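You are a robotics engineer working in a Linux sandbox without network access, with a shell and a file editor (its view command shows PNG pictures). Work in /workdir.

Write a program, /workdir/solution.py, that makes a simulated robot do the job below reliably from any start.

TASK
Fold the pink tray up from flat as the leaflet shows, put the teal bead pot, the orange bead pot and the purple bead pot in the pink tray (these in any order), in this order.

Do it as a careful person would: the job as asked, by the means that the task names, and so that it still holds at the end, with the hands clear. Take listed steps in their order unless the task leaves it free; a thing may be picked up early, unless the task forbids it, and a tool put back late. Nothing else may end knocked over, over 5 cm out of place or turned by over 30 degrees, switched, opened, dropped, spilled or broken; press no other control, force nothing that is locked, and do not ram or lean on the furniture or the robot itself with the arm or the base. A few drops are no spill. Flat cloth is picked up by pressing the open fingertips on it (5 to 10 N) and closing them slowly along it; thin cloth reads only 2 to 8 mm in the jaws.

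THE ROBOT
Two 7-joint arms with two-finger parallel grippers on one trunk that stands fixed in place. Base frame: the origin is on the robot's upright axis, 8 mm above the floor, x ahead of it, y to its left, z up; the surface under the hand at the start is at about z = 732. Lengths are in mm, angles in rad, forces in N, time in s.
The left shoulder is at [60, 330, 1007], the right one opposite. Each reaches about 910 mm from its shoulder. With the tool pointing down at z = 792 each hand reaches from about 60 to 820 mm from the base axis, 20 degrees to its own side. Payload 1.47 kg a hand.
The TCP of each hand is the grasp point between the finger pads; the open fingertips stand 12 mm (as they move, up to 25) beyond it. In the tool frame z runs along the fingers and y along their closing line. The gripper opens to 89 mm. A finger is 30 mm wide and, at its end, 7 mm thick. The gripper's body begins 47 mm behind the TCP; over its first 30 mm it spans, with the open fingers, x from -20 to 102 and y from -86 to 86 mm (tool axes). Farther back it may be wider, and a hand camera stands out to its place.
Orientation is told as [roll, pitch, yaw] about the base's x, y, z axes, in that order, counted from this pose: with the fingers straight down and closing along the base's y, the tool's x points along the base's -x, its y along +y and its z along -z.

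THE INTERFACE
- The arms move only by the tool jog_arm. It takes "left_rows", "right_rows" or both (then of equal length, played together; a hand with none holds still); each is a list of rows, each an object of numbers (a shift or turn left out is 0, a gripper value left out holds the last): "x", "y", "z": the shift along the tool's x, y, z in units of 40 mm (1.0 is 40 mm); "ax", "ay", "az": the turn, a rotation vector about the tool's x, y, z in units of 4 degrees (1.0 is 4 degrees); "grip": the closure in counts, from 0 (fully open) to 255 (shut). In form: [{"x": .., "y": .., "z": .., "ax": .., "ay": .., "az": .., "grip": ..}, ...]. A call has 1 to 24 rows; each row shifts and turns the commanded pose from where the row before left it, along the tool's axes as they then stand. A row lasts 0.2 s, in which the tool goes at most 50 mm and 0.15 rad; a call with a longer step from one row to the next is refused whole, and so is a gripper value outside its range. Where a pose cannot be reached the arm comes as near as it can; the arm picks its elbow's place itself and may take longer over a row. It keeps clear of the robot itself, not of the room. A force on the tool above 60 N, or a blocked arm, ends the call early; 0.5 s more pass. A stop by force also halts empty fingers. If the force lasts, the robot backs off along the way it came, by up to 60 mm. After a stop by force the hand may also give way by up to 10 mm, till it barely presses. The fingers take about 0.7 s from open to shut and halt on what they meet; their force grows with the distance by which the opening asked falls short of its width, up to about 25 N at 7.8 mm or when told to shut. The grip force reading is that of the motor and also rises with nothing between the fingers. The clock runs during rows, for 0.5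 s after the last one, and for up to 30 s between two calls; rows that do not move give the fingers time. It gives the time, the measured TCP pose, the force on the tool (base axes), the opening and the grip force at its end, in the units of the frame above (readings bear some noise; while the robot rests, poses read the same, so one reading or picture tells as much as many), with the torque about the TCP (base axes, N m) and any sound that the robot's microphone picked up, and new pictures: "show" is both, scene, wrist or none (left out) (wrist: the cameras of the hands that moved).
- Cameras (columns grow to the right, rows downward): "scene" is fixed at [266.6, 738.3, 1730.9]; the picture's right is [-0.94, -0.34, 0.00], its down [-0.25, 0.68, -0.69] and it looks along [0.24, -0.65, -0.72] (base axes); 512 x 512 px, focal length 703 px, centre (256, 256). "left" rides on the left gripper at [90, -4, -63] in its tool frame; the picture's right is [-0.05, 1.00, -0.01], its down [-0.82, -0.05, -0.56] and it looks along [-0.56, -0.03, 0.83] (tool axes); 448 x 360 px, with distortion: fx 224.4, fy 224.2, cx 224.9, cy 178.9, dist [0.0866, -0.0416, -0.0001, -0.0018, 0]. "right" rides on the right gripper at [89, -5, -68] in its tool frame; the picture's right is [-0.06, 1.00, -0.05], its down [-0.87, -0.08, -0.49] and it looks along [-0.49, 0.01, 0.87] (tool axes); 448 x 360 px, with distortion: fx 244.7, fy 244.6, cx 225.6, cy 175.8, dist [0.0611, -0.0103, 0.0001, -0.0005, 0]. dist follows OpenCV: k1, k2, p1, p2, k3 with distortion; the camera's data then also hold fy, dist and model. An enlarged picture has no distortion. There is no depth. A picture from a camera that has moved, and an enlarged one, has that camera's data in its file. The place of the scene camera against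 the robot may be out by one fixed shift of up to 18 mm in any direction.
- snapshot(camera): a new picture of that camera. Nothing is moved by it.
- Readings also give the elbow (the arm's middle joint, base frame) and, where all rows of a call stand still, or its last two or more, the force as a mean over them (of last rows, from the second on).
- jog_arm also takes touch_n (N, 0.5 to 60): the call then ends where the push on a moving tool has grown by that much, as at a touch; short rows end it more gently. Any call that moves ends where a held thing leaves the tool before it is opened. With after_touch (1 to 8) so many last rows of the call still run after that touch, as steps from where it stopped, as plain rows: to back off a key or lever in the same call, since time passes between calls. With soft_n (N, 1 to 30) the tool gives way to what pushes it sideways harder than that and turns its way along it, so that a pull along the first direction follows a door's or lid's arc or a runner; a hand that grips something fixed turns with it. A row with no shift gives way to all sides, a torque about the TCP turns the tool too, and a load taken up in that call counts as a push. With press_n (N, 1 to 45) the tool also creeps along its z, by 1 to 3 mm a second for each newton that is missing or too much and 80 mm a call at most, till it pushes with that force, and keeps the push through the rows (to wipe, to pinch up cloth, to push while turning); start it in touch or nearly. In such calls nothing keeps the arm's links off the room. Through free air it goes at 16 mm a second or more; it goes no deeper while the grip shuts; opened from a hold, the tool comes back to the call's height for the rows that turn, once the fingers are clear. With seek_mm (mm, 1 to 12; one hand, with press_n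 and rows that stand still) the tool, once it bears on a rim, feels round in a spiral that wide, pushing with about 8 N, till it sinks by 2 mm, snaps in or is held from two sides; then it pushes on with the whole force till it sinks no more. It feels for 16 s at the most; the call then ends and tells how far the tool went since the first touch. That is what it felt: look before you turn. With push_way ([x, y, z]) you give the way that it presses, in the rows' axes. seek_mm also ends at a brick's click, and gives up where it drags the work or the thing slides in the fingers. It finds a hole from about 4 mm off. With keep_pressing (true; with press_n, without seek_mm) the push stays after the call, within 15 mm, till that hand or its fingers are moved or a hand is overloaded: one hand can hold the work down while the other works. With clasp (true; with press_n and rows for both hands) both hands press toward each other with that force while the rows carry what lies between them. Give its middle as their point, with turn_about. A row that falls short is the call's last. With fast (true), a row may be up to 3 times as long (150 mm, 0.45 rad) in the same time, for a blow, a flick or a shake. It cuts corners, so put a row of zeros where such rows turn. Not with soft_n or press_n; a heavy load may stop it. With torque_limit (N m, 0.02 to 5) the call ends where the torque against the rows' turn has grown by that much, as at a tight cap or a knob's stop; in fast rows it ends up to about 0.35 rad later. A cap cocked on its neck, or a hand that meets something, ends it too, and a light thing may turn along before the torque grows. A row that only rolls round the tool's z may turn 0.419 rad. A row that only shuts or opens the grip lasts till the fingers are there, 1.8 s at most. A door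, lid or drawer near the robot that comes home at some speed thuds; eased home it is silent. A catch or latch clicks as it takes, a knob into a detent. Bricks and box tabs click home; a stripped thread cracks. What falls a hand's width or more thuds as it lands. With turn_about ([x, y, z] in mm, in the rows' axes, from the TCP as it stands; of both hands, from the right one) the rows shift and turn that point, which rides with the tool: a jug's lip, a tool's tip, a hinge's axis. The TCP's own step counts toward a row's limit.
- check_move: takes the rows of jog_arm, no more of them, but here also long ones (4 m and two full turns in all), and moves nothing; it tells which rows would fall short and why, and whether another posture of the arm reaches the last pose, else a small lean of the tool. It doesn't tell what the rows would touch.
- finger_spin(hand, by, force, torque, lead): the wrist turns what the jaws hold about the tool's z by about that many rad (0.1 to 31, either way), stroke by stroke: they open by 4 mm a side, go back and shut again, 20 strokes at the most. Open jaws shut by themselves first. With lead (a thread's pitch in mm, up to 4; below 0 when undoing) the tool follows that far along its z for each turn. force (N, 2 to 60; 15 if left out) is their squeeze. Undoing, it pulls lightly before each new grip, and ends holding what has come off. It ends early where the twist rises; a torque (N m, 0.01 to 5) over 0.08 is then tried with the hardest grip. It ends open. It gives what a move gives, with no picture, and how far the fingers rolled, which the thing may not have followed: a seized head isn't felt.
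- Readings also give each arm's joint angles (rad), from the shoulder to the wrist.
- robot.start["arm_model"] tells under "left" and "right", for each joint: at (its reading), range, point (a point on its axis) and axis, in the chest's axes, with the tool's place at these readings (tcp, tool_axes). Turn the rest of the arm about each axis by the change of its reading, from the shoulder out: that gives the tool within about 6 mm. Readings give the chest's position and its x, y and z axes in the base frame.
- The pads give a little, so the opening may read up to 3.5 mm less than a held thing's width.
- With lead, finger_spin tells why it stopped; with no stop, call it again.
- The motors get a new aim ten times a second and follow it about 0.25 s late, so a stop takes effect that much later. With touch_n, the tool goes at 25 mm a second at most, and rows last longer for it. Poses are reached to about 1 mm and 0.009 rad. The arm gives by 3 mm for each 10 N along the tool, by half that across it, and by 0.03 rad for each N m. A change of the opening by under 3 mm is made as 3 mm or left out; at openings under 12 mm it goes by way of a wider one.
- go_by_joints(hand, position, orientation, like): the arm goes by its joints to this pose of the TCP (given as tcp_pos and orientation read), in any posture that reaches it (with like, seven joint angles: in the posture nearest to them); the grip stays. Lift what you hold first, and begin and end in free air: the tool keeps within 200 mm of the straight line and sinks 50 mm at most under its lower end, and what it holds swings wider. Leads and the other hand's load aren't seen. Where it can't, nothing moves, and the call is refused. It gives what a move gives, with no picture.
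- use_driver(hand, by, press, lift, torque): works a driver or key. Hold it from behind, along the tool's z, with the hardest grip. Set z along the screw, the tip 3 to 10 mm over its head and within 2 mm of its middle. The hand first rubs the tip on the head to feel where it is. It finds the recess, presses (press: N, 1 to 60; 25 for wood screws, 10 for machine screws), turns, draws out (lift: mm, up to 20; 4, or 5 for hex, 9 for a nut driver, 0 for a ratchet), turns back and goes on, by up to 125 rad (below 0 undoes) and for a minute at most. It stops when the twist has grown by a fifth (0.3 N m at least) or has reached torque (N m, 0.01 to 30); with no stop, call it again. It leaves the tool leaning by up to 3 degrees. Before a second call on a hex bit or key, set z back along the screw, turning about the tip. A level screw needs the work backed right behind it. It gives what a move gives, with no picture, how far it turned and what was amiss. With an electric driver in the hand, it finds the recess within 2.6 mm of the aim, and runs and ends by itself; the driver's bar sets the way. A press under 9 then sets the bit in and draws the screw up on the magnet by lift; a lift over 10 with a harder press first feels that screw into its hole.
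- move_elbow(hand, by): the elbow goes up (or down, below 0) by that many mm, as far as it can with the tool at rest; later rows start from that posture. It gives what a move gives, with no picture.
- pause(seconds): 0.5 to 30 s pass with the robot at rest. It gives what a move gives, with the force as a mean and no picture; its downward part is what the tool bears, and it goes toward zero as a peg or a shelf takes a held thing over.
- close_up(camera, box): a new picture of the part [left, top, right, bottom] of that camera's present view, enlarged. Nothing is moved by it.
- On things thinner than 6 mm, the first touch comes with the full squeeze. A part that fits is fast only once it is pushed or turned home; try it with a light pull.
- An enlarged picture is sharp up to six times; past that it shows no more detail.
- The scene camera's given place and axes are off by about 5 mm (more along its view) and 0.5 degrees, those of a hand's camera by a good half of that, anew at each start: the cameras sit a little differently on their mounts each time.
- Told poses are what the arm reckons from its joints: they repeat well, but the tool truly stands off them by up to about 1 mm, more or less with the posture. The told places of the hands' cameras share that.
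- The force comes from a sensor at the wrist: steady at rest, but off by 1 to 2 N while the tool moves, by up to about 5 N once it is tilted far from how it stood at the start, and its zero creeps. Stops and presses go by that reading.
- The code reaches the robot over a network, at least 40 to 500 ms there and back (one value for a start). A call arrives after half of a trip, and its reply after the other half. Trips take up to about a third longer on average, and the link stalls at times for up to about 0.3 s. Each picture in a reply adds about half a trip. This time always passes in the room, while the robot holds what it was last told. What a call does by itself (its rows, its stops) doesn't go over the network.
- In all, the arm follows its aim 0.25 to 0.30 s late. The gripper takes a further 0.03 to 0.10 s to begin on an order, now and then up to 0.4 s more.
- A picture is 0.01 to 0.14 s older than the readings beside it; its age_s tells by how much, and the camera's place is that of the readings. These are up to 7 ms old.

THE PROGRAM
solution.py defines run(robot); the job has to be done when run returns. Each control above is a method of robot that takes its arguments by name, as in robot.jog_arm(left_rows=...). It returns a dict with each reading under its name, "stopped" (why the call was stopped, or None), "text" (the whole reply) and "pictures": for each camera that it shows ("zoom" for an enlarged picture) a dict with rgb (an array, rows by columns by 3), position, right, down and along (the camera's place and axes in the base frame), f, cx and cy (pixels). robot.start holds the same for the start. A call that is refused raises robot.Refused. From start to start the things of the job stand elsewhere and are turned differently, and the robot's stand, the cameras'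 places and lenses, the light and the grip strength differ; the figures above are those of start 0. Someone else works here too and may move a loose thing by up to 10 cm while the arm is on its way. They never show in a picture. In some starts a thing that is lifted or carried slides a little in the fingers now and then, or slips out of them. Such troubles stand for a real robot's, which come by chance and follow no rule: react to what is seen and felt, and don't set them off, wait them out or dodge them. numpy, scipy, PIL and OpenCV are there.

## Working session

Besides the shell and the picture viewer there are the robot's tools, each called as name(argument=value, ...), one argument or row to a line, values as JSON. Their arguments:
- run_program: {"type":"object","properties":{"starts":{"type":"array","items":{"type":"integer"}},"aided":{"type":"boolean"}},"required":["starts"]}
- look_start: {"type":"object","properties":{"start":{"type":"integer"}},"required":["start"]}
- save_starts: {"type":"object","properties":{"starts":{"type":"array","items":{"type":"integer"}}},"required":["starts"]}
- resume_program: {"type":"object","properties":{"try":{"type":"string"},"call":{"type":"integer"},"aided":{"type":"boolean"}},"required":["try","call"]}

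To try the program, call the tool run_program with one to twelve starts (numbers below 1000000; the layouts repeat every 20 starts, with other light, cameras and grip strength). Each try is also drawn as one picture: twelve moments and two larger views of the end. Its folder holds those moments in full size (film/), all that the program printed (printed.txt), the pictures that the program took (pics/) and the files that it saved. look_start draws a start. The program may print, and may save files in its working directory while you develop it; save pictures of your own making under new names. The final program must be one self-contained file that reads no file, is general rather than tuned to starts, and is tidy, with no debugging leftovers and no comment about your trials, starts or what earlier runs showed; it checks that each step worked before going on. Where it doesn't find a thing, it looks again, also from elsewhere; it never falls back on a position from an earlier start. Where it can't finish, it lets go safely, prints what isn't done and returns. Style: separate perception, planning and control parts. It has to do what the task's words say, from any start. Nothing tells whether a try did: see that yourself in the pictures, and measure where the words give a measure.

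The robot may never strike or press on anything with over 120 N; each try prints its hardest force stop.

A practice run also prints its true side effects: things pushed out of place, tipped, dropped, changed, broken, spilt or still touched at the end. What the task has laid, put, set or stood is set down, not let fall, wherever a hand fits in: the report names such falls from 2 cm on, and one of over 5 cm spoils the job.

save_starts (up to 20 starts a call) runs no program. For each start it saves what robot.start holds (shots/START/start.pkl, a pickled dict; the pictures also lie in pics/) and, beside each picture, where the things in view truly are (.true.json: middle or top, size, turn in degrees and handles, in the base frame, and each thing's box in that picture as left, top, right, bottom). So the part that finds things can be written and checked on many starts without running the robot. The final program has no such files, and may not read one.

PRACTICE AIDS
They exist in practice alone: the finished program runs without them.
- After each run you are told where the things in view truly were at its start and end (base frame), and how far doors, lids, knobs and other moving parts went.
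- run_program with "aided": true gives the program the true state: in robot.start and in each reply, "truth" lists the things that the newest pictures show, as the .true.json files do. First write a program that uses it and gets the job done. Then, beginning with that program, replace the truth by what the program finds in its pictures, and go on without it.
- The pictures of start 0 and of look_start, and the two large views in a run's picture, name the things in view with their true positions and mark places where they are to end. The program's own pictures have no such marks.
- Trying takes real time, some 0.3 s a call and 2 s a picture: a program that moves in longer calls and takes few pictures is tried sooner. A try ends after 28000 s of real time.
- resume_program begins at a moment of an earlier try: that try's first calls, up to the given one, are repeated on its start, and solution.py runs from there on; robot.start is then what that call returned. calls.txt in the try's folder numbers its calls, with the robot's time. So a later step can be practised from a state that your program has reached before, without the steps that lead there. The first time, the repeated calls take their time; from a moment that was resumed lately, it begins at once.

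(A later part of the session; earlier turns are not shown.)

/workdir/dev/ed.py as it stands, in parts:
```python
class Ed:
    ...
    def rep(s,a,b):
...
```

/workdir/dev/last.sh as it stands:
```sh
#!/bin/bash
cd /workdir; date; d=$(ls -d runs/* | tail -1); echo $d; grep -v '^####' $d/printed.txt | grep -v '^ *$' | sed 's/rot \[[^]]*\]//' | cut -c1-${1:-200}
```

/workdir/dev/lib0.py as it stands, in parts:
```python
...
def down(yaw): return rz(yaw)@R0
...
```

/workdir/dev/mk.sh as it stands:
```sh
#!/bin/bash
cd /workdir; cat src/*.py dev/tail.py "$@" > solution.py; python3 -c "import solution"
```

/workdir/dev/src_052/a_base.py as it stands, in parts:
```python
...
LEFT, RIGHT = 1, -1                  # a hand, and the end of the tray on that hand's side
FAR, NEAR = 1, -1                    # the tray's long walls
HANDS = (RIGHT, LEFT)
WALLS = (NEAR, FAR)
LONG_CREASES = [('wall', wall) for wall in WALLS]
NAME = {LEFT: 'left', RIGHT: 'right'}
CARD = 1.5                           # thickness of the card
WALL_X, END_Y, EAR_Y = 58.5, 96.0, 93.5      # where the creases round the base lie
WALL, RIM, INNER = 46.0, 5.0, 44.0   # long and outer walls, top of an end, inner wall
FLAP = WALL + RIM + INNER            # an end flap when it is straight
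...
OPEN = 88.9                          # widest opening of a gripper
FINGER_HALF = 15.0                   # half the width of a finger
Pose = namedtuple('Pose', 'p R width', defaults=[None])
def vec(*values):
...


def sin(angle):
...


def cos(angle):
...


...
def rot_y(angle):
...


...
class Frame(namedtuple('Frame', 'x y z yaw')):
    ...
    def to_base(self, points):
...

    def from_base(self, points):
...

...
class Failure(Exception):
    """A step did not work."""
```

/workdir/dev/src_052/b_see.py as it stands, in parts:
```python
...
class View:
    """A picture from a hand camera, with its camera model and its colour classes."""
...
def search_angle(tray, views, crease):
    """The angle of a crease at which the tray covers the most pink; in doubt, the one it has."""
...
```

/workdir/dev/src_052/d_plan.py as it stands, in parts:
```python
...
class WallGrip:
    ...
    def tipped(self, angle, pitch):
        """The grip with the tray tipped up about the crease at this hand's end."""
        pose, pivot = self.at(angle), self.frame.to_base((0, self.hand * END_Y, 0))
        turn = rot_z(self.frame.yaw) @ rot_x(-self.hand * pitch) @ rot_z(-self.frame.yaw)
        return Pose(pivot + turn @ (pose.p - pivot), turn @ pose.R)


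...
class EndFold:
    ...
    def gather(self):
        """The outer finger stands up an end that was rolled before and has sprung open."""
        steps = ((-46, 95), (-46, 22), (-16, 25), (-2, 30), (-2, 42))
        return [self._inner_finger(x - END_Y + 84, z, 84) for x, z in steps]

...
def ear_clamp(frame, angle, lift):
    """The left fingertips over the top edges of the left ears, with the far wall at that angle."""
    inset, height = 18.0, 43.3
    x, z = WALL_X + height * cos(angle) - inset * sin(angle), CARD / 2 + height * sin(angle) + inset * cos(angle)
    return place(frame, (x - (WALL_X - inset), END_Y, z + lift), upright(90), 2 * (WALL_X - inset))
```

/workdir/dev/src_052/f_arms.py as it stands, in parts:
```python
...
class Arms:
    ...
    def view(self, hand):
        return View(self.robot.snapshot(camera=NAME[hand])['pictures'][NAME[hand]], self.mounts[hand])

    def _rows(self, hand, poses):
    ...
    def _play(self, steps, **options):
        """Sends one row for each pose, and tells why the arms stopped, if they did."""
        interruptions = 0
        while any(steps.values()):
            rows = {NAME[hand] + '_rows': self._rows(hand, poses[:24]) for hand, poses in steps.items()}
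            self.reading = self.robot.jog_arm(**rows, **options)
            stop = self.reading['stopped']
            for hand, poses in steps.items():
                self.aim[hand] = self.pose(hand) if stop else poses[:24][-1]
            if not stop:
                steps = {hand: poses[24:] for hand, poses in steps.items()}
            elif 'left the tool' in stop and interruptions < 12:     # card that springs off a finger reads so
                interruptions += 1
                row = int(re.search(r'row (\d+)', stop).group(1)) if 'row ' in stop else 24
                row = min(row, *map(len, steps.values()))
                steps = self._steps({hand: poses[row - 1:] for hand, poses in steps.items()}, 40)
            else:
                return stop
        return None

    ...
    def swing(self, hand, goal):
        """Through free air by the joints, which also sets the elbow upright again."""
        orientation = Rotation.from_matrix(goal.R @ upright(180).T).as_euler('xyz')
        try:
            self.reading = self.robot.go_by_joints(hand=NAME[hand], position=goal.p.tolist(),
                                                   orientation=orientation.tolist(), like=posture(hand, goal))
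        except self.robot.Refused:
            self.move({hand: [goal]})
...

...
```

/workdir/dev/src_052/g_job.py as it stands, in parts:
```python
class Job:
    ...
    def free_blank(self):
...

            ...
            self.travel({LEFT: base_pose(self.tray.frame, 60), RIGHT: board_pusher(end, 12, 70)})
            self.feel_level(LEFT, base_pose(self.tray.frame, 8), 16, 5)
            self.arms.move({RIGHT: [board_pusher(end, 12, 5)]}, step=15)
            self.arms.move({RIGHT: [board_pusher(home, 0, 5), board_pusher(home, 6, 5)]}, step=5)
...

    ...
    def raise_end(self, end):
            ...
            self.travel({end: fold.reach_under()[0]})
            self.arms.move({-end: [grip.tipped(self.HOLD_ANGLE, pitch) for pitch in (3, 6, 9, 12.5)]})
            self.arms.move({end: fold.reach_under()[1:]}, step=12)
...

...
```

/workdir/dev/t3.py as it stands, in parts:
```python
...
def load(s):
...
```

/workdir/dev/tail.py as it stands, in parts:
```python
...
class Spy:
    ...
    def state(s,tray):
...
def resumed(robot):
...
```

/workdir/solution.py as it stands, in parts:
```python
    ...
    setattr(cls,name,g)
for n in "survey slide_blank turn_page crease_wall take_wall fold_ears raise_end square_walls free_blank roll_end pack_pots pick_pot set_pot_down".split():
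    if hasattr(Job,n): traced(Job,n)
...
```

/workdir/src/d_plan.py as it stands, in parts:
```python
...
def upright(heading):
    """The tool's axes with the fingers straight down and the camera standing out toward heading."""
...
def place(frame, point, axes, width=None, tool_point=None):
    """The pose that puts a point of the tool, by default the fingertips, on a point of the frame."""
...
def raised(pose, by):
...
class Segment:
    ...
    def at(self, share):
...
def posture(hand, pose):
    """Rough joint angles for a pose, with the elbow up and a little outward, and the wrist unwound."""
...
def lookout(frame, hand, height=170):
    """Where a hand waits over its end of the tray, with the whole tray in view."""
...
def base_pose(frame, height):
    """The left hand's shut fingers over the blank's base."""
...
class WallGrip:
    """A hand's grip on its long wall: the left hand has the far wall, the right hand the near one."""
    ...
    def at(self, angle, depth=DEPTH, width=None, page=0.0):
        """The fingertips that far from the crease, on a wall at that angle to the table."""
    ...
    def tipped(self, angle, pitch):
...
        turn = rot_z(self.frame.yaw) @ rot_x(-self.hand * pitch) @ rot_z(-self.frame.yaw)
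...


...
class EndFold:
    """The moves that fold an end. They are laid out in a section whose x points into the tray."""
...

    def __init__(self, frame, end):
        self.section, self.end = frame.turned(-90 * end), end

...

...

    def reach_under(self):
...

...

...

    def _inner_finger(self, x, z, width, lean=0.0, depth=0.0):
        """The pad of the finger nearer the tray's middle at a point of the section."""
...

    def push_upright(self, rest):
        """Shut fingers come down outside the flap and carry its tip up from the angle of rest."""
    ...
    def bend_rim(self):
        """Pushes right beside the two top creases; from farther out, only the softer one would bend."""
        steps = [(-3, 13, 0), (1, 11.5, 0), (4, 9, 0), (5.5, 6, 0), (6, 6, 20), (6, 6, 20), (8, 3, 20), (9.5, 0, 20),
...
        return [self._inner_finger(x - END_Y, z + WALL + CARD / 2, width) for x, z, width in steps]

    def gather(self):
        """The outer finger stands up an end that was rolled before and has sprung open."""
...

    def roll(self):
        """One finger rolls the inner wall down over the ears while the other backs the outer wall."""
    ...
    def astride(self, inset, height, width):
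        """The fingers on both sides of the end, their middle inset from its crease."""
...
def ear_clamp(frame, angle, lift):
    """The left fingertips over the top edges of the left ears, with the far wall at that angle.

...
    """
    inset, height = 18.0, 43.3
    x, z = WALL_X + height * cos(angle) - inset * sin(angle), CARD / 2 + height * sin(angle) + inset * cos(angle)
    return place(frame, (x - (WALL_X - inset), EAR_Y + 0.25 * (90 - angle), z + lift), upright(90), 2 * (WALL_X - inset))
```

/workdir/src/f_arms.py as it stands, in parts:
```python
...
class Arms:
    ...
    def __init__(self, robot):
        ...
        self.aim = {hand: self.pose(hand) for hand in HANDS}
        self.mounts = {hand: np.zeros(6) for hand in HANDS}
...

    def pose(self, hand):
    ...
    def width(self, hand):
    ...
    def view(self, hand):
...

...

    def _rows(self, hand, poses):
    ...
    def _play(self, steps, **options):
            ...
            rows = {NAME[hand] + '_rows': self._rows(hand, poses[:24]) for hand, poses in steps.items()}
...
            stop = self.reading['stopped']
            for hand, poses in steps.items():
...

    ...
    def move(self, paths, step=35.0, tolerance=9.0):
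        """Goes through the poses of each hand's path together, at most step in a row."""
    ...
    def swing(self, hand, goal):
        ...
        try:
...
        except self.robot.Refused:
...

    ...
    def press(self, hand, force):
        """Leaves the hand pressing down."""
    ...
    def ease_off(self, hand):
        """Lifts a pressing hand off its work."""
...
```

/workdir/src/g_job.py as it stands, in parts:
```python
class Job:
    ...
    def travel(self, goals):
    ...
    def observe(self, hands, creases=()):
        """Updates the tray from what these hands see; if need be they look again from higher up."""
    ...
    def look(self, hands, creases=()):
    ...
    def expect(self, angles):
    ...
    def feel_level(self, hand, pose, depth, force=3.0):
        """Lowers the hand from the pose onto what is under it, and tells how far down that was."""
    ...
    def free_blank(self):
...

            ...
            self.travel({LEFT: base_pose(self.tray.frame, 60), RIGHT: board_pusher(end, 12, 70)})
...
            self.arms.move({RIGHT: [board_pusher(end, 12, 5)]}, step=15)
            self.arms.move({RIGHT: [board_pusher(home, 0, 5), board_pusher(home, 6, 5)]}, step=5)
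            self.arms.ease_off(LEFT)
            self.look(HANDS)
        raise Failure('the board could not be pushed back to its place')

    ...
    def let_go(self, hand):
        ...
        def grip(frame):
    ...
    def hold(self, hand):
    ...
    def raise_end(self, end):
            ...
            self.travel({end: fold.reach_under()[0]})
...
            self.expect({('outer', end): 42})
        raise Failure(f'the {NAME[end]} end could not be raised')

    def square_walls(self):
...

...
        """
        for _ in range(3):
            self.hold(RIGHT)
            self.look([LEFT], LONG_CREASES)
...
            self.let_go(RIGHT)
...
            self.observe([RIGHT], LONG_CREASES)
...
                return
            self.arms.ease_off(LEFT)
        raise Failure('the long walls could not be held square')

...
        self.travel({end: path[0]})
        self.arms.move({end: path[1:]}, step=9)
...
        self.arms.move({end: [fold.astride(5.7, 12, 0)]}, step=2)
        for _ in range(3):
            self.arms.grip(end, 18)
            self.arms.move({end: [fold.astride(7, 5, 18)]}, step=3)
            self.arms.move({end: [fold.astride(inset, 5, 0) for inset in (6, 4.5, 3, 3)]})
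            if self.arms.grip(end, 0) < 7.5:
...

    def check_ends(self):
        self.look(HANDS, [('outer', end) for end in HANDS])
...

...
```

View /workdir/dev/m.png

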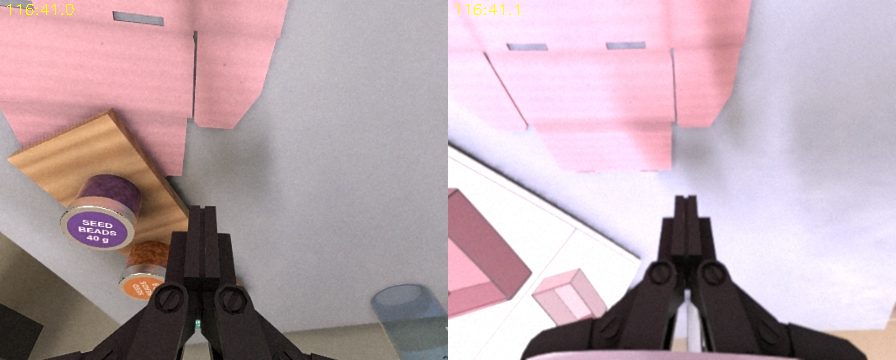

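```bash
cd /workdir && cat dev/ed.py && grep -n "clicks\|def carry\|PITCH" src/*.py; cp -r src dev/src_052 2>/dev/null; cat > /tmp/p.py <<'EOF'
import sys; sys.path.insert(0,'/workdir/dev')
from ed import Ed
d=Ed('d')
d.rep('''        """The grip with the tray tipped up about the crease at this hand's end."""
        pose, pivot = self.at(angle), self.frame.to_base((0, self.hand * END_Y, 0))''',
'''        """The grip with the tray tipped up about the tip of the flap at this hand's end."""
        pose, pivot = self.at(angle), self.frame.to_base((0, self.hand * (END_Y + FLAP), 0))''')
s=open('/workdir/src/d_plan.py').read()
a=s.index('    def _scoop('); b=s.index('    def _inner_finger(')
s=s[:a]+'''    def _scoop(self, x, z, lean, pitch=0.0):
        """The leading corners of both fingers at a point, counted from the crease of the tipped tray."""
        crease = vec(-END_Y, 0, 0) + (2 * END_Y + FLAP) * vec(1 - cos(pitch), 0, sin(pitch))
        return place(self.section, crease + (x, 0, z), rot_y(-lean) @ upright(0), 50, vec(FINGER_HALF, 0, 23))

    def _behind_outer_wall(self, angle, lean, pitch=0.0):
        return self._scoop(-40 * cos(angle) - CARD / 2, 40 * sin(angle), lean, pitch)

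    def reach_under(self):
        """Under the flap of the tipped tray, and in past the top creases, which may be the softer ones."""
        steps = ((-116, 55, 33), (-113, -8, 33), (-88, -8, 33), (-80, 5, 40), (-70, 21, 45), (-42, 1, 45))
        return [self._scoop(*step, self.PITCHES[-1]) for step in steps]

    def prop(self):
        """Bears the outer wall while the tray comes down again."""
        return [self._behind_outer_wall(40 - 4 * pitch, 45, pitch) for pitch in self.PITCHES[::-1]]

    def stand_up(self):
        """Pushes the outer wall upright, and comes away again."""
        steps = ((50, 42), (60, 38), (70, 34), (80, 30), (90, 30), (90, 30), (70, 34), (45, 42))
        return [self._behind_outer_wall(*step) for step in steps] + [self._scoop(-95, 40, 33)]

'''+s[b:]
open('/workdir/src/d_plan.py','w').write(s)
d=Ed('d')
d.rep('''whose x points into the tray."""

''','''whose x points into the tray."""
    PITCHES = np.linspace(0, 9, 7)   # the tray is tipped up through these, so that a hand gets under the flap

''')
d.rep('''(8, 3, 20), (9.5, 0, 20),
                 (10, 4, 20)]''','''(8, 3, 20), (9.5, 0, 20),
                 (9.5, -8, 20), (9.5, -8, 20), (9.5, -8, 20), (10, 4, 20)]''')
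d.rep('''        steps = ((-46, 95), (-46, 22), (-16, 25), (-2, 30), (-2, 42))
        return [self._inner_finger(x - END_Y + 84, z, 84) for x, z in steps]''',
'''        steps = [(-46, 95, 84), (-46, 22, 84), (-16, 30, 84)] + [(-6, 43, width) for width in range(84, 41, -6)]
        return [self._inner_finger(x - END_Y + width, z, width) for x, z, width in steps]''')
d.rep('''    """The left fingertips over the top edges of the left ears, with the far wall at that angle."""''',
'''    """The left fingertips over the top edges of the left ears, with the far wall at that angle.

    As the wall rises they also draw its ear in, which would else press the end flap down.
    """''')
d.rep('''(x - (WALL_X - inset), END_Y, z + lift)''','''(x - (WALL_X - inset), EAR_Y + 0.25 * (90 - angle), z + lift)''')

f=Ed('f')
f.rep('''        self.mounts = {hand: np.zeros(6) for hand in HANDS}
''','''        self.mounts = {hand: np.zeros(6) for hand in HANDS}
        self.clicks = 0              # how many the microphone has picked up
''')
f.rep('''            self.reading = self.robot.jog_arm(**rows, **options)
''','''            self._note(self.robot.jog_arm(**rows, **options))
''')
f.rep('''            self.reading = self.robot.go_by_joints(hand=NAME[hand], position=goal.p.tolist(),
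                                                   orientation=orientation.tolist(), like=posture(hand, goal))''',
'''            self._note(self.robot.go_by_joints(hand=NAME[hand], position=goal.p.tolist(),
                                               orientation=orientation.tolist(), like=posture(hand, goal)))''')
f.rep('''        return View(self.robot.snapshot(camera=NAME[hand])['pictures'][NAME[hand]], self.mounts[hand])
''','''        self._note(self.robot.snapshot(camera=NAME[hand]))
        return View(self.reading['pictures'][NAME[hand]], self.mounts[hand])

    def _note(self, reply):
        self.reading = {**self.reading, **reply}
        self.clicks += ' '.join(re.findall(r'heard:.*', reply['text'])).count('click')
''')

g=Ed('g')
g.rep('''            self.feel_level(LEFT, base_pose(self.tray.frame, 8), 16, 5)
''','''            self.feel_level(LEFT, base_pose(self.tray.frame, 8), 16)
            self.arms.press(LEFT, 12)
''')
g.rep('''            self.arms.ease_off(LEFT)
        raise Failure('the board could''','''            self.arms.ease_off(LEFT)
            self.look(HANDS)
        raise Failure('the board could''')
s=open('/workdir/src/g_job.py').read()
a=s.index("            self.arms.move({-end: [grip.tipped(self.HOLD_ANGLE, pitch) for pitch in (3, 6"); b=s.index("    def check_ends(")
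s=s[:a]+'''            tipping = [grip.tipped(self.HOLD_ANGLE, pitch) for pitch in fold.PITCHES]
            self.arms.move({-end: tipping})
            self.arms.move({end: fold.reach_under()[1:]}, step=8)
            self.arms.move({-end: tipping[::-1], end: fold.prop()}, step=4)
            self.arms.move({end: fold.stand_up()}, step=8)
            self.expect({('outer', end): 42})
        raise Failure(f'the {NAME[end]} end could not be raised')

    def square_walls(self):
        """The left hand draws the far wall up by its ear, and then holds the tray down by both left ears.

        The walls stay a little short of upright, or the ends would not pass between them.
        """
        for _ in range(3):
            self.hold(RIGHT)
            self.look([LEFT], LONG_CREASES)
            frame, angles = self.tray.frame, np.linspace(self.tray['wall', FAR], self.HOLD_ANGLE, 6)
            self.travel({LEFT: ear_clamp(frame, angles[0], 45)})
            level = 8 - self.feel_level(LEFT, ear_clamp(frame, angles[0], 8), 16, 2)
            self.arms.move({LEFT: [ear_clamp(frame, angle, level - 1.5) for angle in angles]}, step=2)
            self.arms.press(LEFT, 14)
            self.let_go(RIGHT)
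            self.expect(dict.fromkeys(LONG_CREASES, self.HOLD_ANGLE))
            self.observe([RIGHT], LONG_CREASES)
            if min(self.tray[crease] for crease in LONG_CREASES) > 78:
                return
            self.arms.ease_off(LEFT)
        raise Failure('the long walls could not be held square')

    def roll_end(self, fold, again):
        """Rolls the end over its ears and squeezes its tabs to their slots; tells whether it then stays up."""
        end, path = fold.end, fold.gather() if again else fold.push_upright(self.tray['outer', fold.end])
        self.travel({end: path[0]})
        self.arms.move({end: path[1:]}, step=9)
        self.arms.move({end: fold.roll()[2:] if again else fold.bend_rim() + fold.roll()}, step=4)
        self.arms.move({end: [fold.astride(5.7, 12, 0)]}, step=2)
        for _ in range(3):
            self.arms.grip(end, 18)
            self.arms.move({end: [fold.astride(7, 5, 18)]}, step=3)
            self.arms.move({end: [fold.astride(inset, 5, 0) for inset in (6, 4.5, 3, 3)]})
            if self.arms.grip(end, 0) < 7.5:
                break
        self.arms.move({end: [fold.astride(3, 0, 0)]}, step=2)      # so the opening pads drag the tabs down
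        self.arms.grip(end, 18)
        self.arms.grip(end, OPEN)
        self.expect({('outer', end): 90, ('roll', end): 90, **{('ear', wall, end): 90 for wall in WALLS}})
        self.travel({end: lookout(self.tray.frame, end)})
        return search_angle(self.tray, [self.arms.view(end)], ('outer', end))['outer', end] > 70

    def press_tabs_home(self, fold):
        """Presses on the top of the end, ever harder, and tells whether the tabs clicked."""
        self.travel({fold.end: fold.astride(RIM, 75, 0)})
        self.feel_level(fold.end, fold.astride(RIM, 56, 0), 14)
        for force in (6, 9, 12, 15, 19, 24, 30, 37, 45):
            self.arms.press(fold.end, force)
            if self.arms.clicks >= 2:
                break
        self.arms.ease_off(fold.end)
        return self.arms.clicks >= 2

    def close_end(self, end):
        self.look([end], [('outer', end)])
        fold, self.arms.clicks = EndFold(self.tray.frame, end), 0
        if not any(self.roll_end(fold, attempt > 0) and self.press_tabs_home(fold) for attempt in range(4)):
            raise Failure(f'the tabs of the {NAME[end]} end do not click home')

    def close_ends(self):
        self.square_walls()
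        self.close_end(RIGHT)
        fold = EndFold(self.tray.frame, RIGHT)
        self.arms.move({RIGHT: [fold.astride(RIM / 2, height, 30) for height in (85, 15)]}, step=10)
        if self.arms.grip(RIGHT, 0) < 4:
            raise Failure('the right hand could not grip the locked end')
        self.arms.ease_off(LEFT)
        self.close_end(LEFT)
        self.arms.grip(RIGHT, 45)
        self.check_ends()

'''+s[b:]
open('/workdir/src/g_job.py','w').write(s)
EOF
python3 /tmp/p.py; sed -i 's/free_blank roll_end/free_blank close_end/; s/^traced(Job,.feel_level.,True);/traced(Job,"roll_end",True); traced(Job,"press_tabs_home",True); &/; s/print(.  .,SPY.n,name,a\[0\],np.round(r,1))/print("  ",SPY.n,name,getattr(a[0],"end",a[0]),np.round(r*1,1),SPY.state(self.tray) if name=="roll_end" else "")/' dev/tail.py; grep -n 'roll_end' dev/tail.py
cat > dev/x6.py <<'EOF'
def main(robot):
    job=resumed(robot); a=job.arms
    job.holds[LEFT]=WallGrip(job.tray.frame,LEFT,6,90)
    print('grip offset',job.holds[LEFT].at(86).p-a.pose(LEFT).p)
    job.raise_end(RIGHT); job.raise_end(LEFT); job.close_ends(); print('DONE')
EOF
python3 dev/state.py 052_start112 171; dev/mk.sh dev/st.py dev/x6.py
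```

```text
class Ed:
    def __init__(s,n):
        import glob; s.p=glob.glob(f'/workdir/src/{n}_*.py')[0]; s.s=open(s.p).read()
    def rep(s,a,b):
        assert s.s.count(a)==1,(s.s.count(a),a); s.s=s.s.replace(a,b); open(s.p,'w').write(s.s); return s
    def between(s,a,b,new):
        assert s.s.count(a)==1,(s.s.count(a),a); i=s.s.index(a); j=s.s.index(b,i) if b else len(s.s); s.s=s.s[:i]+new+s.s[j:]; open(s.p,'w').write(s.s); return s
49:        if res and (name!='grip' or a[1]==0): print("  ",SPY.n,name,getattr(a[0],"end",a[0]),np.round(r*1,1),SPY.state(self.tray) if name=="roll_end" else "")
54:traced(Job,"roll_end",True); traced(Job,"press_tabs_home",True); traced(Job,'feel_level',True); traced(Arms,'grip',True)
```

```bash
cd /workdir && cat >> dev/tail.py <<'EOF'
def peeking(job):
    mv=job.arms.move
    def move(paths,**k):
        mv(paths,**k); h=list(paths)[-1]
        if 'step' in k:
            SPY.snapshot(camera=NAME[h]); a=job.arms; other='LR'[h>0]
            print('     ',SPY.n,' '.join(x for x in SPY.state(job.tray).split(' ') if other not in x),'F',np.array(a.reading[NAME[h]+'_ft_force']))
    job.arms.move=move
EOF
sed -i 's/    job.raise_end(RIGHT);/    peeking(job); job.raise_end(RIGHT);/' dev/x6.py; dev/mk.sh dev/st.py dev/x6.py
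```

```text
(no output)
```

resume_program(
  try="052_start112",
  call=171,
  aided=true,
)

```text
start 112: the program ran to its end; ended at 545 s after 137 calls; force stops 0; side effects: gift tray right front ear is still touched; gift tray right back ear is still touched; gift tray left back ear is still touched; picture: runs/058_start112/film.png
truly, at the start (base frame, mm): pink tray middle [491.0, 143.0, 746.0], turned 107.0 degrees; bead pot middle [507.0, -328.0, 775.0], turned 82.0 degrees; pink tray inside top [488.0, 142.0, 747.0], turned 107.0 degrees; bead pot middle [525.0, -257.0, 775.0], turned -15.0 degrees; bead pot middle [548.0, -159.0, 775.0], turned 175.0 degrees; pink tray back wall middle [413.0, 120.0, 746.0], turned to -0.0 degrees (shut 90.0, open 0.0); pink tray right back ear middle [381.0, 234.0, 746.0], turned to -0.0 degrees (shut 90.0, open 0.0); pink tray right outer wall middle [457.0, 257.0, 746.0], turned to 0.0 degrees (shut 90.0, open 0.0); pink tray right wall top middle [450.0, 281.0, 746.0], turned to -0.0 degrees (shut 90.0, open 0.0); pot board middle [520.0, -250.0, 751.0], turned -13.0 degrees; pink tray right inner wall middle [443.0, 305.0, 746.0], turned to -0.0 degrees (shut 90.0, open 0.0); pink tray front wall middle [570.0, 166.0, 746.0], turned to -0.0 degrees (shut 90.0, open 0.0); pink tray right front ear middle [534.0, 280.0, 746.0], turned to -0.0 degrees (shut 90.0, open 0.0); pink tray left back ear middle [448.0, 6.0, 746.0], turned to 0.0 degrees (shut 90.0, open 0.0); pink tray left outer wall middle [525.0, 29.0, 746.0], turned to 0.0 degrees (shut 90.0, open 0.0); pink tray left wall top middle [532.0, 5.0, 746.0], turned to -0.0 degrees (shut 90.0, open 0.0)
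truly, at the end (base frame, mm): pink tray middle [465.0, 109.0, 746.0], turned 94.0 degrees; pink tray inside top [461.0, 109.0, 747.0], turned 94.0 degrees; pink tray right front ear middle [490.0, 205.0, 766.0], turned to 89.6 degrees (shut 90.0, open 0.0); pink tray left back ear middle [438.0, 7.0, 766.0], turned to 74.8 degrees (shut 90.0, open 0.0); pink tray right back ear middle [425.0, 204.0, 766.0], turned to 82.2 degrees (shut 90.0, open 0.0); pink tray right outer wall middle [456.0, 228.0, 746.0], turned to 0.1 degrees (shut 90.0, open 0.0); pink tray left front ear middle [505.0, 13.0, 766.0], turned to 76.4 degrees (shut 90.0, open 0.0); pink tray left outer wall middle [473.0, -9.0, 746.0], turned to 0.1 degrees (shut 90.0, open 0.0); pink tray right wall top middle [454.0, 253.0, 746.0], turned to 1.2 degrees (shut 90.0, open 0.0); pink tray left wall top middle [475.0, -35.0, 746.0], turned to 1.1 degrees (shut 90.0, open 0.0); pink tray right inner wall middle [452.0, 278.0, 747.0], turned to 1.3 degrees (shut 90.0, open 0.0); pink tray left inner wall middle [477.0, -59.0, 747.0], turned to 1.1 degrees (shut 90.0, open 0.0); pink tray back wall middle [407.0, 105.0, 769.0], turned to 91.8 degrees (shut 90.0, open 0.0); pink tray front wall middle [522.0, 113.0, 769.0], turned to 91.8 degrees (shut 90.0, open 0.0); gift tray leaflet middle [745.0, 135.0, 877.0], turned -88.0 degrees; steel bench block middle [673.0, 456.0, 758.0], turned -76.0 degrees
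truly, parts that move: pink tray back wall turns from 90 (shut) to 0 (open) degrees: -0 at the start, -0 to 135.7 on the way, 91.8 at the end; pink tray right back ear turns from 90 (shut) to 0 (open) degrees: -0 at the start, -0.1 to 117.1 on the way, 82.2 at the end; pink tray right outer wall turns from 90 (shut) to 0 (open) degrees: 0 at the start, 0 to 39.2 on the way, 0.1 at the end; pink tray right wall top turns from 90 (shut) to 0 (open) degrees: -0 at the start, -0 to 8.7 on the way, 1.2 at the end; pink tray right inner wall turns from 90 (shut) to 0 (open) degrees: -0 at the start, -0 to 7.8 on the way, 1.3 at the end; pink tray front wall turns from 90 (shut) to 0 (open) degrees: -0 at the start, -0 to 136 on the way, 91.8 at the end; pink tray right front ear turns from 90 (shut) to 0 (open) degrees: -0 at the start, -0.3 to 118.8 on the way, 89.6 at the end; pink tray left back ear turns from 90 (shut) to 0 (open) degrees: 0 at the start, -0.2 to 119.6 on the way, 74.8 at the end
```

```bash
cd /workdir && dev/last.sh 150
```

```text
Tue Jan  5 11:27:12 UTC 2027
runs/058_start112
grip offset [-1.4 -1.3 -0.2]
0 raise_end -1
   2 see [458.4 112.    2.2] 1.00 oR-1 | err[-1.6 -1.   0.2] efL74 efR74 enL74 enR74 wf85 wn65
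      8 err[ 0.4 -4.   0.2] efR74 enR74 oR-3 wf80 F [-0.4  0.1  0.8]
      10 err[-1.6 -0.   0.2] efR74 enR74 wf86 F [-0.2 -0.2  0.4]
      12 err[-1.6 -0.   0.2] efR74 enR74 wf86 F [-0.3  0.   0.1]
   16 see [459.4 111.    2.1] 1.00 oR-0 | err[-1.6 -0.   0.1] efL74 efR74 enL73 enR74 wf86 wn65
      22 err[ 1.4 -3.   0.1] efR74 enR74 iR7 oR13 tR8 wf84 F [-0.6 -0.6  0.5]
      24 err[ 1.4 -1.   0.1] efR81 enR74 iR2 oR39 tR3 wf85 F [ 0.4 -0.8  0.5]
      26 err[-0.6 -0.   0.1] efR81 enR74 oR38 wf86 F [0.2 0.3 0.5]
   30 see [458.5 111.8   2.2] 0.99 oR36 | err[-1.5  0.8  0.2] efL74 efR80 enL73 enR74 wf86 wn65
30 raise_end 1
30 take_wall -1 6
   32 see [459.6 111.9   2. ] 0.99 wn65 wf87 | err[-0.4  0.9  0. ] efL74 efR80 enL73 enR74 wf86 wn65
      37 err[-0.4  0.9  0. ] efR80 enR74 oR35 wf86 wn65 F [0.7 0.5 0. ]
   38 grip -1 2.0 
      41 err[-0.4  1.9  0. ] efL74 enL73 wf71 wn80 F [ 0.   0.  -0.2]
   47 see [461.  111.3   1.7] 0.99 oL1 | err[ 0.   0.3 -0.3] efL74 efR74 enL73 enR79 oR31 wf71 wn86
      53 err[ 1.   2.3 -0.3] efL74 enL73 iL8 oL15 tL9 wf71 wn78 F [-0.5  0.6 -0.4]
      55 err[ 0.   1.3 -0.3] efL74 enL81 iL2 oL39 tL4 wf71 wn85 F [-0.1  1.5 -0.1]
      57 err[ 1.   0.3 -0.3] efL74 enL81 oL39 wf67 wn86 F [-0.1 -0.1 -0.6]
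   61 see [462.1 111.    2.6] 0.98 oL40 | err[2.1 0.  0.6] efL74 efR74 enL81 enR75 oR23 wf67 wn86
61 square_walls
   63 see [459.5 110.8   1.8] 0.98 wn87 wf66 | err[-0.5 -0.2 -0.2] efL74 efR74 enL81 enR75 oR23 wf67 wn86
      68 err[-0.5 -0.2 -0.2] efL74 enL81 oL38 wf67 wn86 F [ 0.1  0.  -0.1]
   69 feel_level 1 8.8 
      71 err[-0.5 -0.2 -0.2] efL90 enL83 oL38 wf85 wn86 F [0.8 1.4 4.6]
      75 err[-0.5  0.8 -0.2] efR72 enR74 wf92 wn91 F [ 0.1  0.  -0.2]
   79 see [459.1 108.5   1.7] 0.90 wn93 wf94 | err[-0.9 -1.5 -0.3] efL90 efR72 enL83 enR74 oL3 wf92 wn92
79 close_end -1
   81 see [459.  109.3   1.7] 0.93 oR0 | err[-1.  -0.7 -0.3] efL90 efR72 enL83 enR74 oL3 wf92 wn92
      87 err[-1.  -0.7 -0.3] efR72 enR74 wf92 wn92 F [0.8 0.  0.2]
      90 err[-1.  -0.7 -0.3] efR72 enR73 wf92 wn92 F [0.8 3.7 6.7]
      92 err[-1.  -0.7 -0.3] efR72 enR73 wf92 wn92 F [ 0.5  0.  -0.6]
      95 err[-1.  -0.7 -0.3] efR69 enR65 wf92 wn92 F [ 0.2  0.1 -0.4]
   97 grip -1 0.0 
      99 err[-1.  -0.7 -0.3] efR69 enR65 wf92 wn92 F [ 0.4 -0.2  1.7]
   105 roll_end -1 0 err[-1.  -0.7 -0.3] efL90 efR54 enL83 enR57 wf92 wn92
      110 err[-1.  -0.7 -0.3] efR55 enR71 wf92 wn92 F [ 0.5 -0.3 -0.5]
      112 err[-1.  -0.7 -0.3] efR56 enR66 wf92 wn92 F [ 0.8  0.2 -0.3]
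      114 err[-1.  -0.7 -0.3] efR56 enR66 wf92 wn92 F [ 1.  -0.1 -0.1]
      117 err[-1.  -0.7 -0.3] efR56 enR66 wf92 wn92 F [ 0.7  0.  -0.2]
   119 grip -1 0.0 
      121 err[-1.  -0.7 -0.3] efR57 enR66 wf92 wn92 F [-1.2 -1.8  5.7]
   127 roll_end -1 0 err[-1.  -0.7 -0.3] efL90 efR56 enL84 enR57 wf92 wn92
      132 err[-5.   0.3 -2.3] efR77 enR72 wf92 wn92 F [ 0.6 -0.1 -0.5]
FAILED 133 Failure('the right hand fell short of its goal') ['main', 'close_ends', 'g', 'close_end', '<genexpr>', 'g', 'roll_end', 'move', 'move']
[461.2 202.9 787.1] [ 0.3  0.2 -0.   2.4 -0.   0.5  1.9] [465.1  22.5 793.4] [ 0.6  0.5  0.1  2.  -0.1  0.7  0.8]
```

```bash
cd /workdir && ls runs/058_start112/pics | head -20; sed -n '171,200p' runs/058_start112/calls.txt | tr '\n' ';'; cat dev/mont.py
```

```text
206_right.json
206_right.png
208_right.json
208_right.png
215_right.json
215_right.png
218_right.json
218_right.png
220_right.json
220_right.png
224_right.json
224_right.png
231_right.json
231_right.png
233_right.json
233_right.png
235_right.json
235_right.png
240_right.json
240_right.png
171 304.9 s snapshot;172 306.0 s jog_arm;173 306.3 s snapshot;174 307.6 s jog_arm;175 313.1 s go_by_joints;176 314.3 s jog_arm;177 316.5 s jog_arm;178 321.7 s jog_arm;179 322.0 s snapshot;180 324.8 s jog_arm;181 325.1 s snapshot;182 330.8 s jog_arm;183 331.1 s snapshot;184 332.6 s jog_arm;185 338.2 s go_by_joints;186 339.8 s jog_arm;187 340.1 s snapshot;188 341.4 s jog_arm;189 346.9 s go_by_joints;190 348.3 s jog_arm;191 350.5 s jog_arm;192 355.7 s jog_arm;193 355.9 s snapshot;194 358.6 s jog_arm;195 359.0 s snapshot;196 364.7 s jog_arm;197 364.9 s snapshot;198 366.5 s jog_arm;199 372.1 s go_by_joints;200 373.6 s jog_arm;import sys
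from PIL import Image, ImageDraw
def mont(fs,out,cols=3,size=None):
    ims=[Image.open(f).convert('RGB') for f in fs]
    if size: ims=[i.resize((size,int(i.size[1]*size/i.size[0])),Image.LANCZOS) for i in ims]
    w=max(i.size[0] for i in ims);h=max(i.size[1] for i in ims)
    rows=(len(ims)+cols-1)//cols
    W=Image.new('RGB',(cols*w,rows*h))
    d=ImageDraw.Draw(W)
    for k,i in enumerate(ims):
        W.paste(i,((k%cols)*w,(k//cols)*h))
        d.text(((k%cols)*w+3,(k//cols)*h+3),fs[k].split('/')[-1],fill=(255,255,0))
    W.save(out)
if __name__=='__main__':
    mont(sys.argv[4:],sys.argv[1],int(sys.argv[2]),int(sys.argv[3]) or None)
```

```bash
cd /workdir && cat > dev/x7.py <<'EOF'
def main(robot):
    job=resumed(robot); a=job.arms; end=RIGHT
    grip=job.holds[LEFT]=WallGrip(job.tray.frame,LEFT,6,90); fold=EndFold(job.tray.frame,end)
    def pk(t):
        SPY.snapshot(camera='right'); SPY.snapshot(camera='left'); SPY.snapshot(camera='scene'); fr=job.tray.frame
        print(t,SPY.T['pink tray']['tilt'],*[(k[10:16],fr.from_base(v['centre']),v['now']) for k,v in sorted(SPY.T.items()) if 'inner' in k and v['n']>SPY.n-3],fr.from_base(SPY.T['pink tray']['centre']),[v['now'] for k,v in sorted(SPY.T.items()) if 'k wall' in k or 'nt wall' in k],np.array(a.reading['left_ft_force']))
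    job.travel({end: fold.reach_under()[0]})
    tipping = [grip.tipped(86, pitch) for pitch in fold.PITCHES]
    for i in range(2):
        a.move({LEFT:tipping}); pk('tipped')
        a.move({end: fold.reach_under()[1:2]},step=8); pk('down')
        a.move({end: fold.reach_under()[:1]},step=8)
        a.move({LEFT:tipping[::-1]}); pk('back')
EOF
dev/mk.sh dev/st.py dev/x7.py
```

```text
(no output)
```

resume_program(
  try="052_start112",
  call=171,
  aided=true,
)

```text
start 112: the program ran to its end; ended at 339 s after 29 calls; force stops 0; side effects: gift tray front is still touched; picture: runs/059_start112/film.png
truly, at the start (base frame, mm): pink tray middle [491.0, 143.0, 746.0], turned 107.0 degrees; bead pot middle [507.0, -328.0, 775.0], turned 82.0 degrees; pink tray inside top [488.0, 142.0, 747.0], turned 107.0 degrees; bead pot middle [525.0, -257.0, 775.0], turned -15.0 degrees; bead pot middle [548.0, -159.0, 775.0], turned 175.0 degrees; pink tray back wall middle [413.0, 120.0, 746.0], turned to -0.0 degrees (shut 90.0, open 0.0); pink tray right back ear middle [381.0, 234.0, 746.0], turned to -0.0 degrees (shut 90.0, open 0.0); pink tray right outer wall middle [457.0, 257.0, 746.0], turned to 0.0 degrees (shut 90.0, open 0.0); pink tray right wall top middle [450.0, 281.0, 746.0], turned to -0.0 degrees (shut 90.0, open 0.0); pot board middle [520.0, -250.0, 751.0], turned -13.0 degrees; pink tray right inner wall middle [443.0, 305.0, 746.0], turned to -0.0 degrees (shut 90.0, open 0.0); pink tray front wall middle [570.0, 166.0, 746.0], turned to -0.0 degrees (shut 90.0, open 0.0); pink tray right front ear middle [534.0, 280.0, 746.0], turned to -0.0 degrees (shut 90.0, open 0.0); pink tray left back ear middle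 [448.0, 6.0, 746.0], turned to 0.0 degrees (shut 90.0, open 0.0); pink tray left outer wall middle [525.0, 29.0, 746.0], turned to 0.0 degrees (shut 90.0, open 0.0); pink tray left wall top middle [532.0, 5.0, 746.0], turned to -0.0 degrees (shut 90.0, open 0.0)
truly, at the end (base frame, mm): pink tray middle [460.0, 113.0, 746.0], turned 92.0 degrees; pink tray inside top [456.0, 113.0, 747.0], turned 92.0 degrees; bead pot middle [548.0, -159.0, 775.0], turned 175.0 degrees; pink tray right front ear middle [492.0, 215.0, 769.0], turned to 74.2 degrees (shut 90.0, open 0.0); pink tray front wall middle [520.0, 115.0, 769.0], turned to 85.6 degrees (shut 90.0, open 0.0); pink tray right outer wall middle [456.0, 232.0, 746.0], turned to 1.0 degrees (shut 90.0, open 0.0); pink tray right wall top middle [455.0, 257.0, 747.0], turned to 1.3 degrees (shut 90.0, open 0.0); pink tray right back ear middle [411.0, 212.0, 775.0], turned to 73.3 degrees (shut 90.0, open 0.0); pink tray left inner wall middle [466.0, -56.0, 747.0], turned to -0.0 degrees (shut 90.0, open 0.0); pink tray right inner wall middle [454.0, 282.0, 748.0], turned to 1.4 degrees (shut 90.0, open 0.0); pink tray left wall top middle [465.0, -31.0, 746.0], turned to 0.0 degrees (shut 90.0, open 0.0); pink tray back wall middle [392.0, 111.0, 767.0], turned to 64.9 degrees (shut 90.0, open 0.0); pink tray left outer wall middle [464.0, -6.0, 746.0], turned to 0.9 degrees (shut 90.0, open 0.0); pink tray left back ear middle [418.0, 11.0, 776.0], turned to 74.2 degrees (shut 90.0, open 0.0); pink tray left front ear middle [499.0, 14.0, 769.0], turned to 74.0 degrees (shut 90.0, open 0.0); pot board middle [520.0, -250.0, 751.0], turned -13.0 degrees
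truly, parts that move: pink tray back wall turns from 90 (shut) to 0 (open) degrees: -0 at the start, -0 to 64.9 on the way, 64.9 at the end; pink tray right back ear turns from 90 (shut) to 0 (open) degrees: -0 at the start, -0 to 73.5 on the way, 73.3 at the end; pink tray right outer wall turns from 90 (shut) to 0 (open) degrees: 0 at the start, 0 to 4.3 on the way, 1 at the end; pink tray right wall top turns from 90 (shut) to 0 (open) degrees: -0 at the start, -0 to 1.7 on the way, 1.3 at the end; pink tray right inner wall turns from 90 (shut) to 0 (open) degrees: -0 at the start, -0 to 1.4 on the way, 1.4 at the end; pink tray front wall turns from 90 (shut) to 0 (open) degrees: -0 at the start, -0 to 85.6 on the way, 85.6 at the end; pink tray right front ear turns from 90 (shut) to 0 (open) degrees: -0 at the start, -0 to 74.3 on the way, 74.2 at the end; pink tray left back ear turns from 90 (shut) to 0 (open) degrees: 0 at the start, 0 to 74.4 on the way, 74.2 at the end
```

```bash
cd /workdir && dev/last.sh 250 | sed 's/array//g'
```

```text
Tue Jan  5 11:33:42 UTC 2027
runs/059_start112
tipped 7 ('left i', ([  -1. , -164. ,   26.1]), -0.0) ('right ', ([ -0.2, 174.2,   7.1]), 0.2) [-0.6  5.1 14.1] [64.9, 80.1] [-0.1 -0.2 -0.1]
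down 7 ('left i', ([  -2. , -164. ,   26.1]), -0.0) ('right ', ([ -0.2, 174.2,   7.1]), 0.2) [-0.6  5.1 14.1] [64.9, 80.0] [-0.1 -0.1  0. ]
back 0 ('left i', ([  -1.2, -168. ,    2.1]), -0.0) ('right ', ([  2.7, 171.1,   2.1]), 0.2) [0.2 1.1 1.1] [64.9, 85.5] [-1.2  2.2  6.1]
tipped 9 ('left i', ([  -0. , -165. ,   45.1]), -0.0) ('right ', ([ -0.3, 171.2,   5.1]), 1.4) [ 0.3  3.1 21.1] [64.9, 81.6] [ 0.  -0.1 -0.1]
down 9 ('left i', ([  -0. , -165. ,   45.1]), -0.0) ('right ', ([ -0.3, 171.2,   5.1]), 1.4) [ 0.3  3.1 21.1] [64.9, 81.6] [ 0.  -0.1  0. ]
back 0 ('left i', ([   0.8, -168.1,    2.1]), -0.0) ('right ', ([  1.7, 170.1,   3.1]), 1.4) [1.2 1.  1.1] [64.9, 85.5] [-1.8  2.2  7. ]
```

```bash
cd /workdir && cat > /tmp/p.py <<'EOF'
import sys; sys.path.insert(0,'/workdir/dev')
from ed import Ed
d=Ed('d')
d.rep('''about the tip of the flap at this hand's end."""''','''about the flap's tip at this hand's end, and lifted by as much as it sags."""''')
d.rep('''        return Pose(pivot + turn @ (pose.p - pivot), turn @ pose.R)''','''        return raised(Pose(pivot + turn @ (pose.p - pivot), turn @ pose.R), 1.2 * pitch)''')
d.rep('(-113, -8, 33), (-88, -8, 33)','(-113, -12, 33), (-88, -12, 33)')
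EOF
python3 /tmp/p.py; cat > dev/x7.py <<'EOF'
def main(robot):
    job=resumed(robot); a=job.arms
    job.holds[RIGHT]=WallGrip(job.tray.frame,RIGHT,6,-90)
    def pk(t):
        SPY.snapshot(camera='right'); print(t,SPY.state(job.tray),np.array(a.reading['left_ft_force']),job.tray.frame.from_base(a.pose(LEFT).p),a.width(LEFT))
    pk('start'); job.let_go(RIGHT); pk('let go')
    for i in range(6):
        a.move({LEFT:[raised(a.aim[LEFT],-1)]},step=1); pk(i+1)
    for i in range(5):
        a.move({LEFT:[raised(a.aim[LEFT],1.5)]},step=1); pk(4.5-1.5*i)
EOF
python3 dev/state.py 058_start112 63; dev/mk.sh dev/st.py dev/x7.py
```

```text
Traceback (most recent call last):
  File "/workdir/dev/state.py", line 5, in <module>
    two=[x for x in T if len(x[4])==2][-1]
        ~~~~~~~~~~~~~~~~~~~~~~~~~~~~~~^^^^
IndexError: list index out of range
```

resume_program(
  try="058_start112",
  call=242,
  aided=true,
)

```text
start 112: the program ran to its end; ended at 465 s after 29 calls; force stops 0; side effects: gift tray right front ear is still touched; gift tray right back ear is still touched; picture: runs/060_start112/film.png
truly, at the start (base frame, mm): pink tray middle [491.0, 143.0, 746.0], turned 107.0 degrees; bead pot middle [507.0, -328.0, 775.0], turned 82.0 degrees; pink tray inside top [488.0, 142.0, 747.0], turned 107.0 degrees; bead pot middle [525.0, -257.0, 775.0], turned -15.0 degrees; bead pot middle [548.0, -159.0, 775.0], turned 175.0 degrees; pink tray back wall middle [413.0, 120.0, 746.0], turned to -0.0 degrees (shut 90.0, open 0.0); pink tray right back ear middle [381.0, 234.0, 746.0], turned to -0.0 degrees (shut 90.0, open 0.0); pink tray right outer wall middle [457.0, 257.0, 746.0], turned to 0.0 degrees (shut 90.0, open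 0.0); pink tray right wall top middle [450.0, 281.0, 746.0], turned to -0.0 degrees (shut 90.0, open 0.0); pot board middle [520.0, -250.0, 751.0], turned -13.0 degrees; pink tray right inner wall middle [443.0, 305.0, 746.0], turned to -0.0 degrees (shut 90.0, open 0.0); pink tray front wall middle [570.0, 166.0, 746.0], turned to -0.0 degrees (shut 90.0, open 0.0); pink tray right front ear middle [534.0, 280.0, 746.0], turned to -0.0 degrees (shut 90.0, open 0.0); pink tray left back ear middle [448.0, 6.0, 746.0], turned to 0.0 degrees (shut 90.0, open 0.0); pink tray left outer wall middle [525.0, 29.0, 746.0], turned to 0.0 degrees (shut 90.0, open 0.0); pink tray left wall top middle [532.0, 5.0, 746.0], turned to -0.0 degrees (shut 90.0, open 0.0)
truly, at the end (base frame, mm): pink tray middle [460.0, 111.0, 746.0], turned 92.0 degrees; pink tray inside top [456.0, 110.0, 747.0], turned 92.0 degrees; pink tray right front ear middle [491.0, 205.0, 769.0], turned to 89.9 degrees (shut 90.0, open 0.0); pink tray right back ear middle [421.0, 206.0, 770.0], turned to 83.0 degrees (shut 90.0, open 0.0); pink tray right outer wall middle [456.0, 226.0, 757.0], turned to 29.6 degrees (shut 90.0, open 0.0); pink tray right wall top middle [455.0, 248.0, 770.0], turned to 1.3 degrees (shut 90.0, open 0.0); pink tray right inner wall middle [454.0, 269.0, 783.0], turned to 1.3 degrees (shut 90.0, open 0.0); pink tray front wall middle [520.0, 113.0, 769.0], turned to 85.8 degrees (shut 90.0, open 0.0); pink tray back wall middle [399.0, 108.0, 769.0], turned to 84.1 degrees (shut 90.0, open 0.0); pink tray left inner wall middle [466.0, -53.0, 774.0], turned to 1.3 degrees (shut 90.0, open 0.0); pink tray left wall top middle [465.0, -30.0, 764.0], turned to 1.3 degrees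 (shut 90.0, open 0.0); pink tray left back ear middle [427.0, 9.0, 770.0], turned to 73.7 degrees (shut 90.0, open 0.0); pink tray left front ear middle [500.0, 12.0, 769.0], turned to 74.2 degrees (shut 90.0, open 0.0); pink tray left outer wall middle [464.0, -7.0, 754.0], turned to 21.5 degrees (shut 90.0, open 0.0); gift tray leaflet middle [745.0, 135.0, 877.0], turned -88.0 degrees; pot board middle [520.0, -250.0, 751.0], turned -13.0 degrees
truly, parts that move: pink tray back wall turns from 90 (shut) to 0 (open) degrees: -0 at the start, -0 to 89.4 on the way, 84.1 at the end; pink tray right back ear turns from 90 (shut) to 0 (open) degrees: -0 at the start, -0 to 83.2 on the way, 83 at the end; pink tray right outer wall turns from 90 (shut) to 0 (open) degrees: 0 at the start, 0 to 39.2 on the way, 29.6 at the end; pink tray right wall top turns from 90 (shut) to 0 (open) degrees: -0 at the start, -0 to 8.7 on the way, 1.3 at the end; pink tray right inner wall turns from 90 (shut) to 0 (open) degrees: -0 at the start, -0 to 7.8 on the way, 1.3 at the end; pink tray front wall turns from 90 (shut) to 0 (open) degrees: -0 at the start, -0 to 89.6 on the way, 85.8 at the end; pink tray right front ear turns from 90 (shut) to 0 (open) degrees: -0 at the start, -0 to 90.3 on the way, 89.9 at the end; pink tray left back ear turns from 90 (shut) to 0 (open) degrees: 0 at the start, 0 to 79 on the way, 73.7 at the end
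```

```bash
cd /workdir && dev/last.sh 250 | sed 's/array//g'
```

```text
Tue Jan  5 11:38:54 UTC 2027
runs/060_start112
start err[-1.2  0.9  0.2] efL90 efR74 enL83 enR76 oL38 oR24 wf85 wn86 [0.8 1.3 4.7] [ 5.9 93.3 60.5] 81.1
let go err[-1.2  0.9  0.2] efL90 efR74 enL83 enR74 oL38 oR26 wf85 wn84 [0.9 0.3 4.1] [ 4.5 93.  60.7] 81.1
1 err[-1.2  0.9  0.2] efL90 efR74 enL83 enR74 oL38 oR26 wf85 wn85 [0.5 0.3 5.3] [ 4.5 93.  60.6] 81.1
2 err[-1.2  0.9  0.2] efL90 efR74 enL83 enR74 oL38 oR23 wf86 wn86 [0.1 0.5 7. ] [ 4.9 92.6 59.9] 81.5
3 err[-1.2  0.9  0.2] efL90 efR74 enL83 enR74 oL37 oR16 wf87 wn87 [0.  0.6 7.9] [ 5.1 92.9 59. ] 81.9
4 err[-1.2  0.9  0.2] efL90 efR73 enL83 enR74 oL32 oR14 wf88 wn88 [-0.3  0.8  9. ] [ 5.4 92.9 58.4] 82.3
5 err[-1.2  0.9  0.2] efL90 efR73 enL83 enR74 oL29 oR12 wf89 wn89 [-0.6  0.9  9.6] [ 5.6 92.9 58. ] 82.3
6 err[-1.2  0.9  0.2] efL90 efR73 enL83 enR73 oL24 oR9 wf89 wn89 [-0.4  1.7 10.8] [ 5.2 92.9 57.5] 82.7
4.5 err[-1.2  0.9  0.2] efL90 efR73 enL83 enR73 oL23 oR8 wf90 wn89 [-0.2  0.8  8.7] [ 5.4 92.7 57.7] 82.3
3.0 err[-1.2  0.9  0.2] efL90 efR73 enL83 enR73 oL23 oR9 wf89 wn89 [0.3 0.3 6.8] [ 5.3 92.7 58. ] 81.9
1.5 err[-1.2  0.9  0.2] efL90 efR74 enL83 enR74 oL30 oR13 wf88 wn88 [0.5 0.2 5.4] [ 5.1 92.8 58.6] 81.5
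0.0 err[-1.2  0.9  0.2] efL90 efR74 enL83 enR74 oL30 oR20 wf86 wn86 [0.5 0.  4.6] [ 4.6 92.8 59.6] 81.1
-1.5 err[-1.2  0.9  0.2] efL90 efR74 enL83 enR74 oL30 oR22 wf86 wn84 [0.7 0.  3.3] [ 3.9 92.9 60.7] 81.1
```

```bash
cd /workdir && cat > /tmp/p.py <<'EOF'
import sys; sys.path.insert(0,'/workdir/dev')
from ed import Ed
g=Ed('g')
g.rep('''            self.arms.press(LEFT, 14)
''','''            self.arms.move({LEFT: [ear_clamp(frame, angles[-1], level - 3.5)]}, step=1)
''')
s=open('/workdir/dev/state.py').read()
s=s.replace("two=[x for x in T if len(x[4])==2][-1]","T0=T\nif len(sys.argv)>3: T=[l for l in pickle.load(open(f'/workdir/runs/{sys.argv[3]}/views.pkl','rb')) if l[0]=='track']\ntwo=[x for x in T if len(x[4])==2][-1]")
open('/workdir/dev/state.py','w').write(s)
EOF
python3 /tmp/p.py; cat > dev/x7.py <<'EOF'
def main(robot):
    job=resumed(robot); a=job.arms
    job.holds[RIGHT]=WallGrip(job.tray.frame,RIGHT,6,-90)
    a.move({LEFT:[raised(a.aim[LEFT],-2)]},step=1); job.let_go(RIGHT); job.expect(dict.fromkeys(LONG_CREASES,86))
    job.square_walls=lambda:None; peeking(job); job.close_ends(); print('DONE')
EOF
python3 dev/state.py 058_start112 63 052_start112; dev/mk.sh dev/st.py dev/x7.py
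```

```text
(no output)
```

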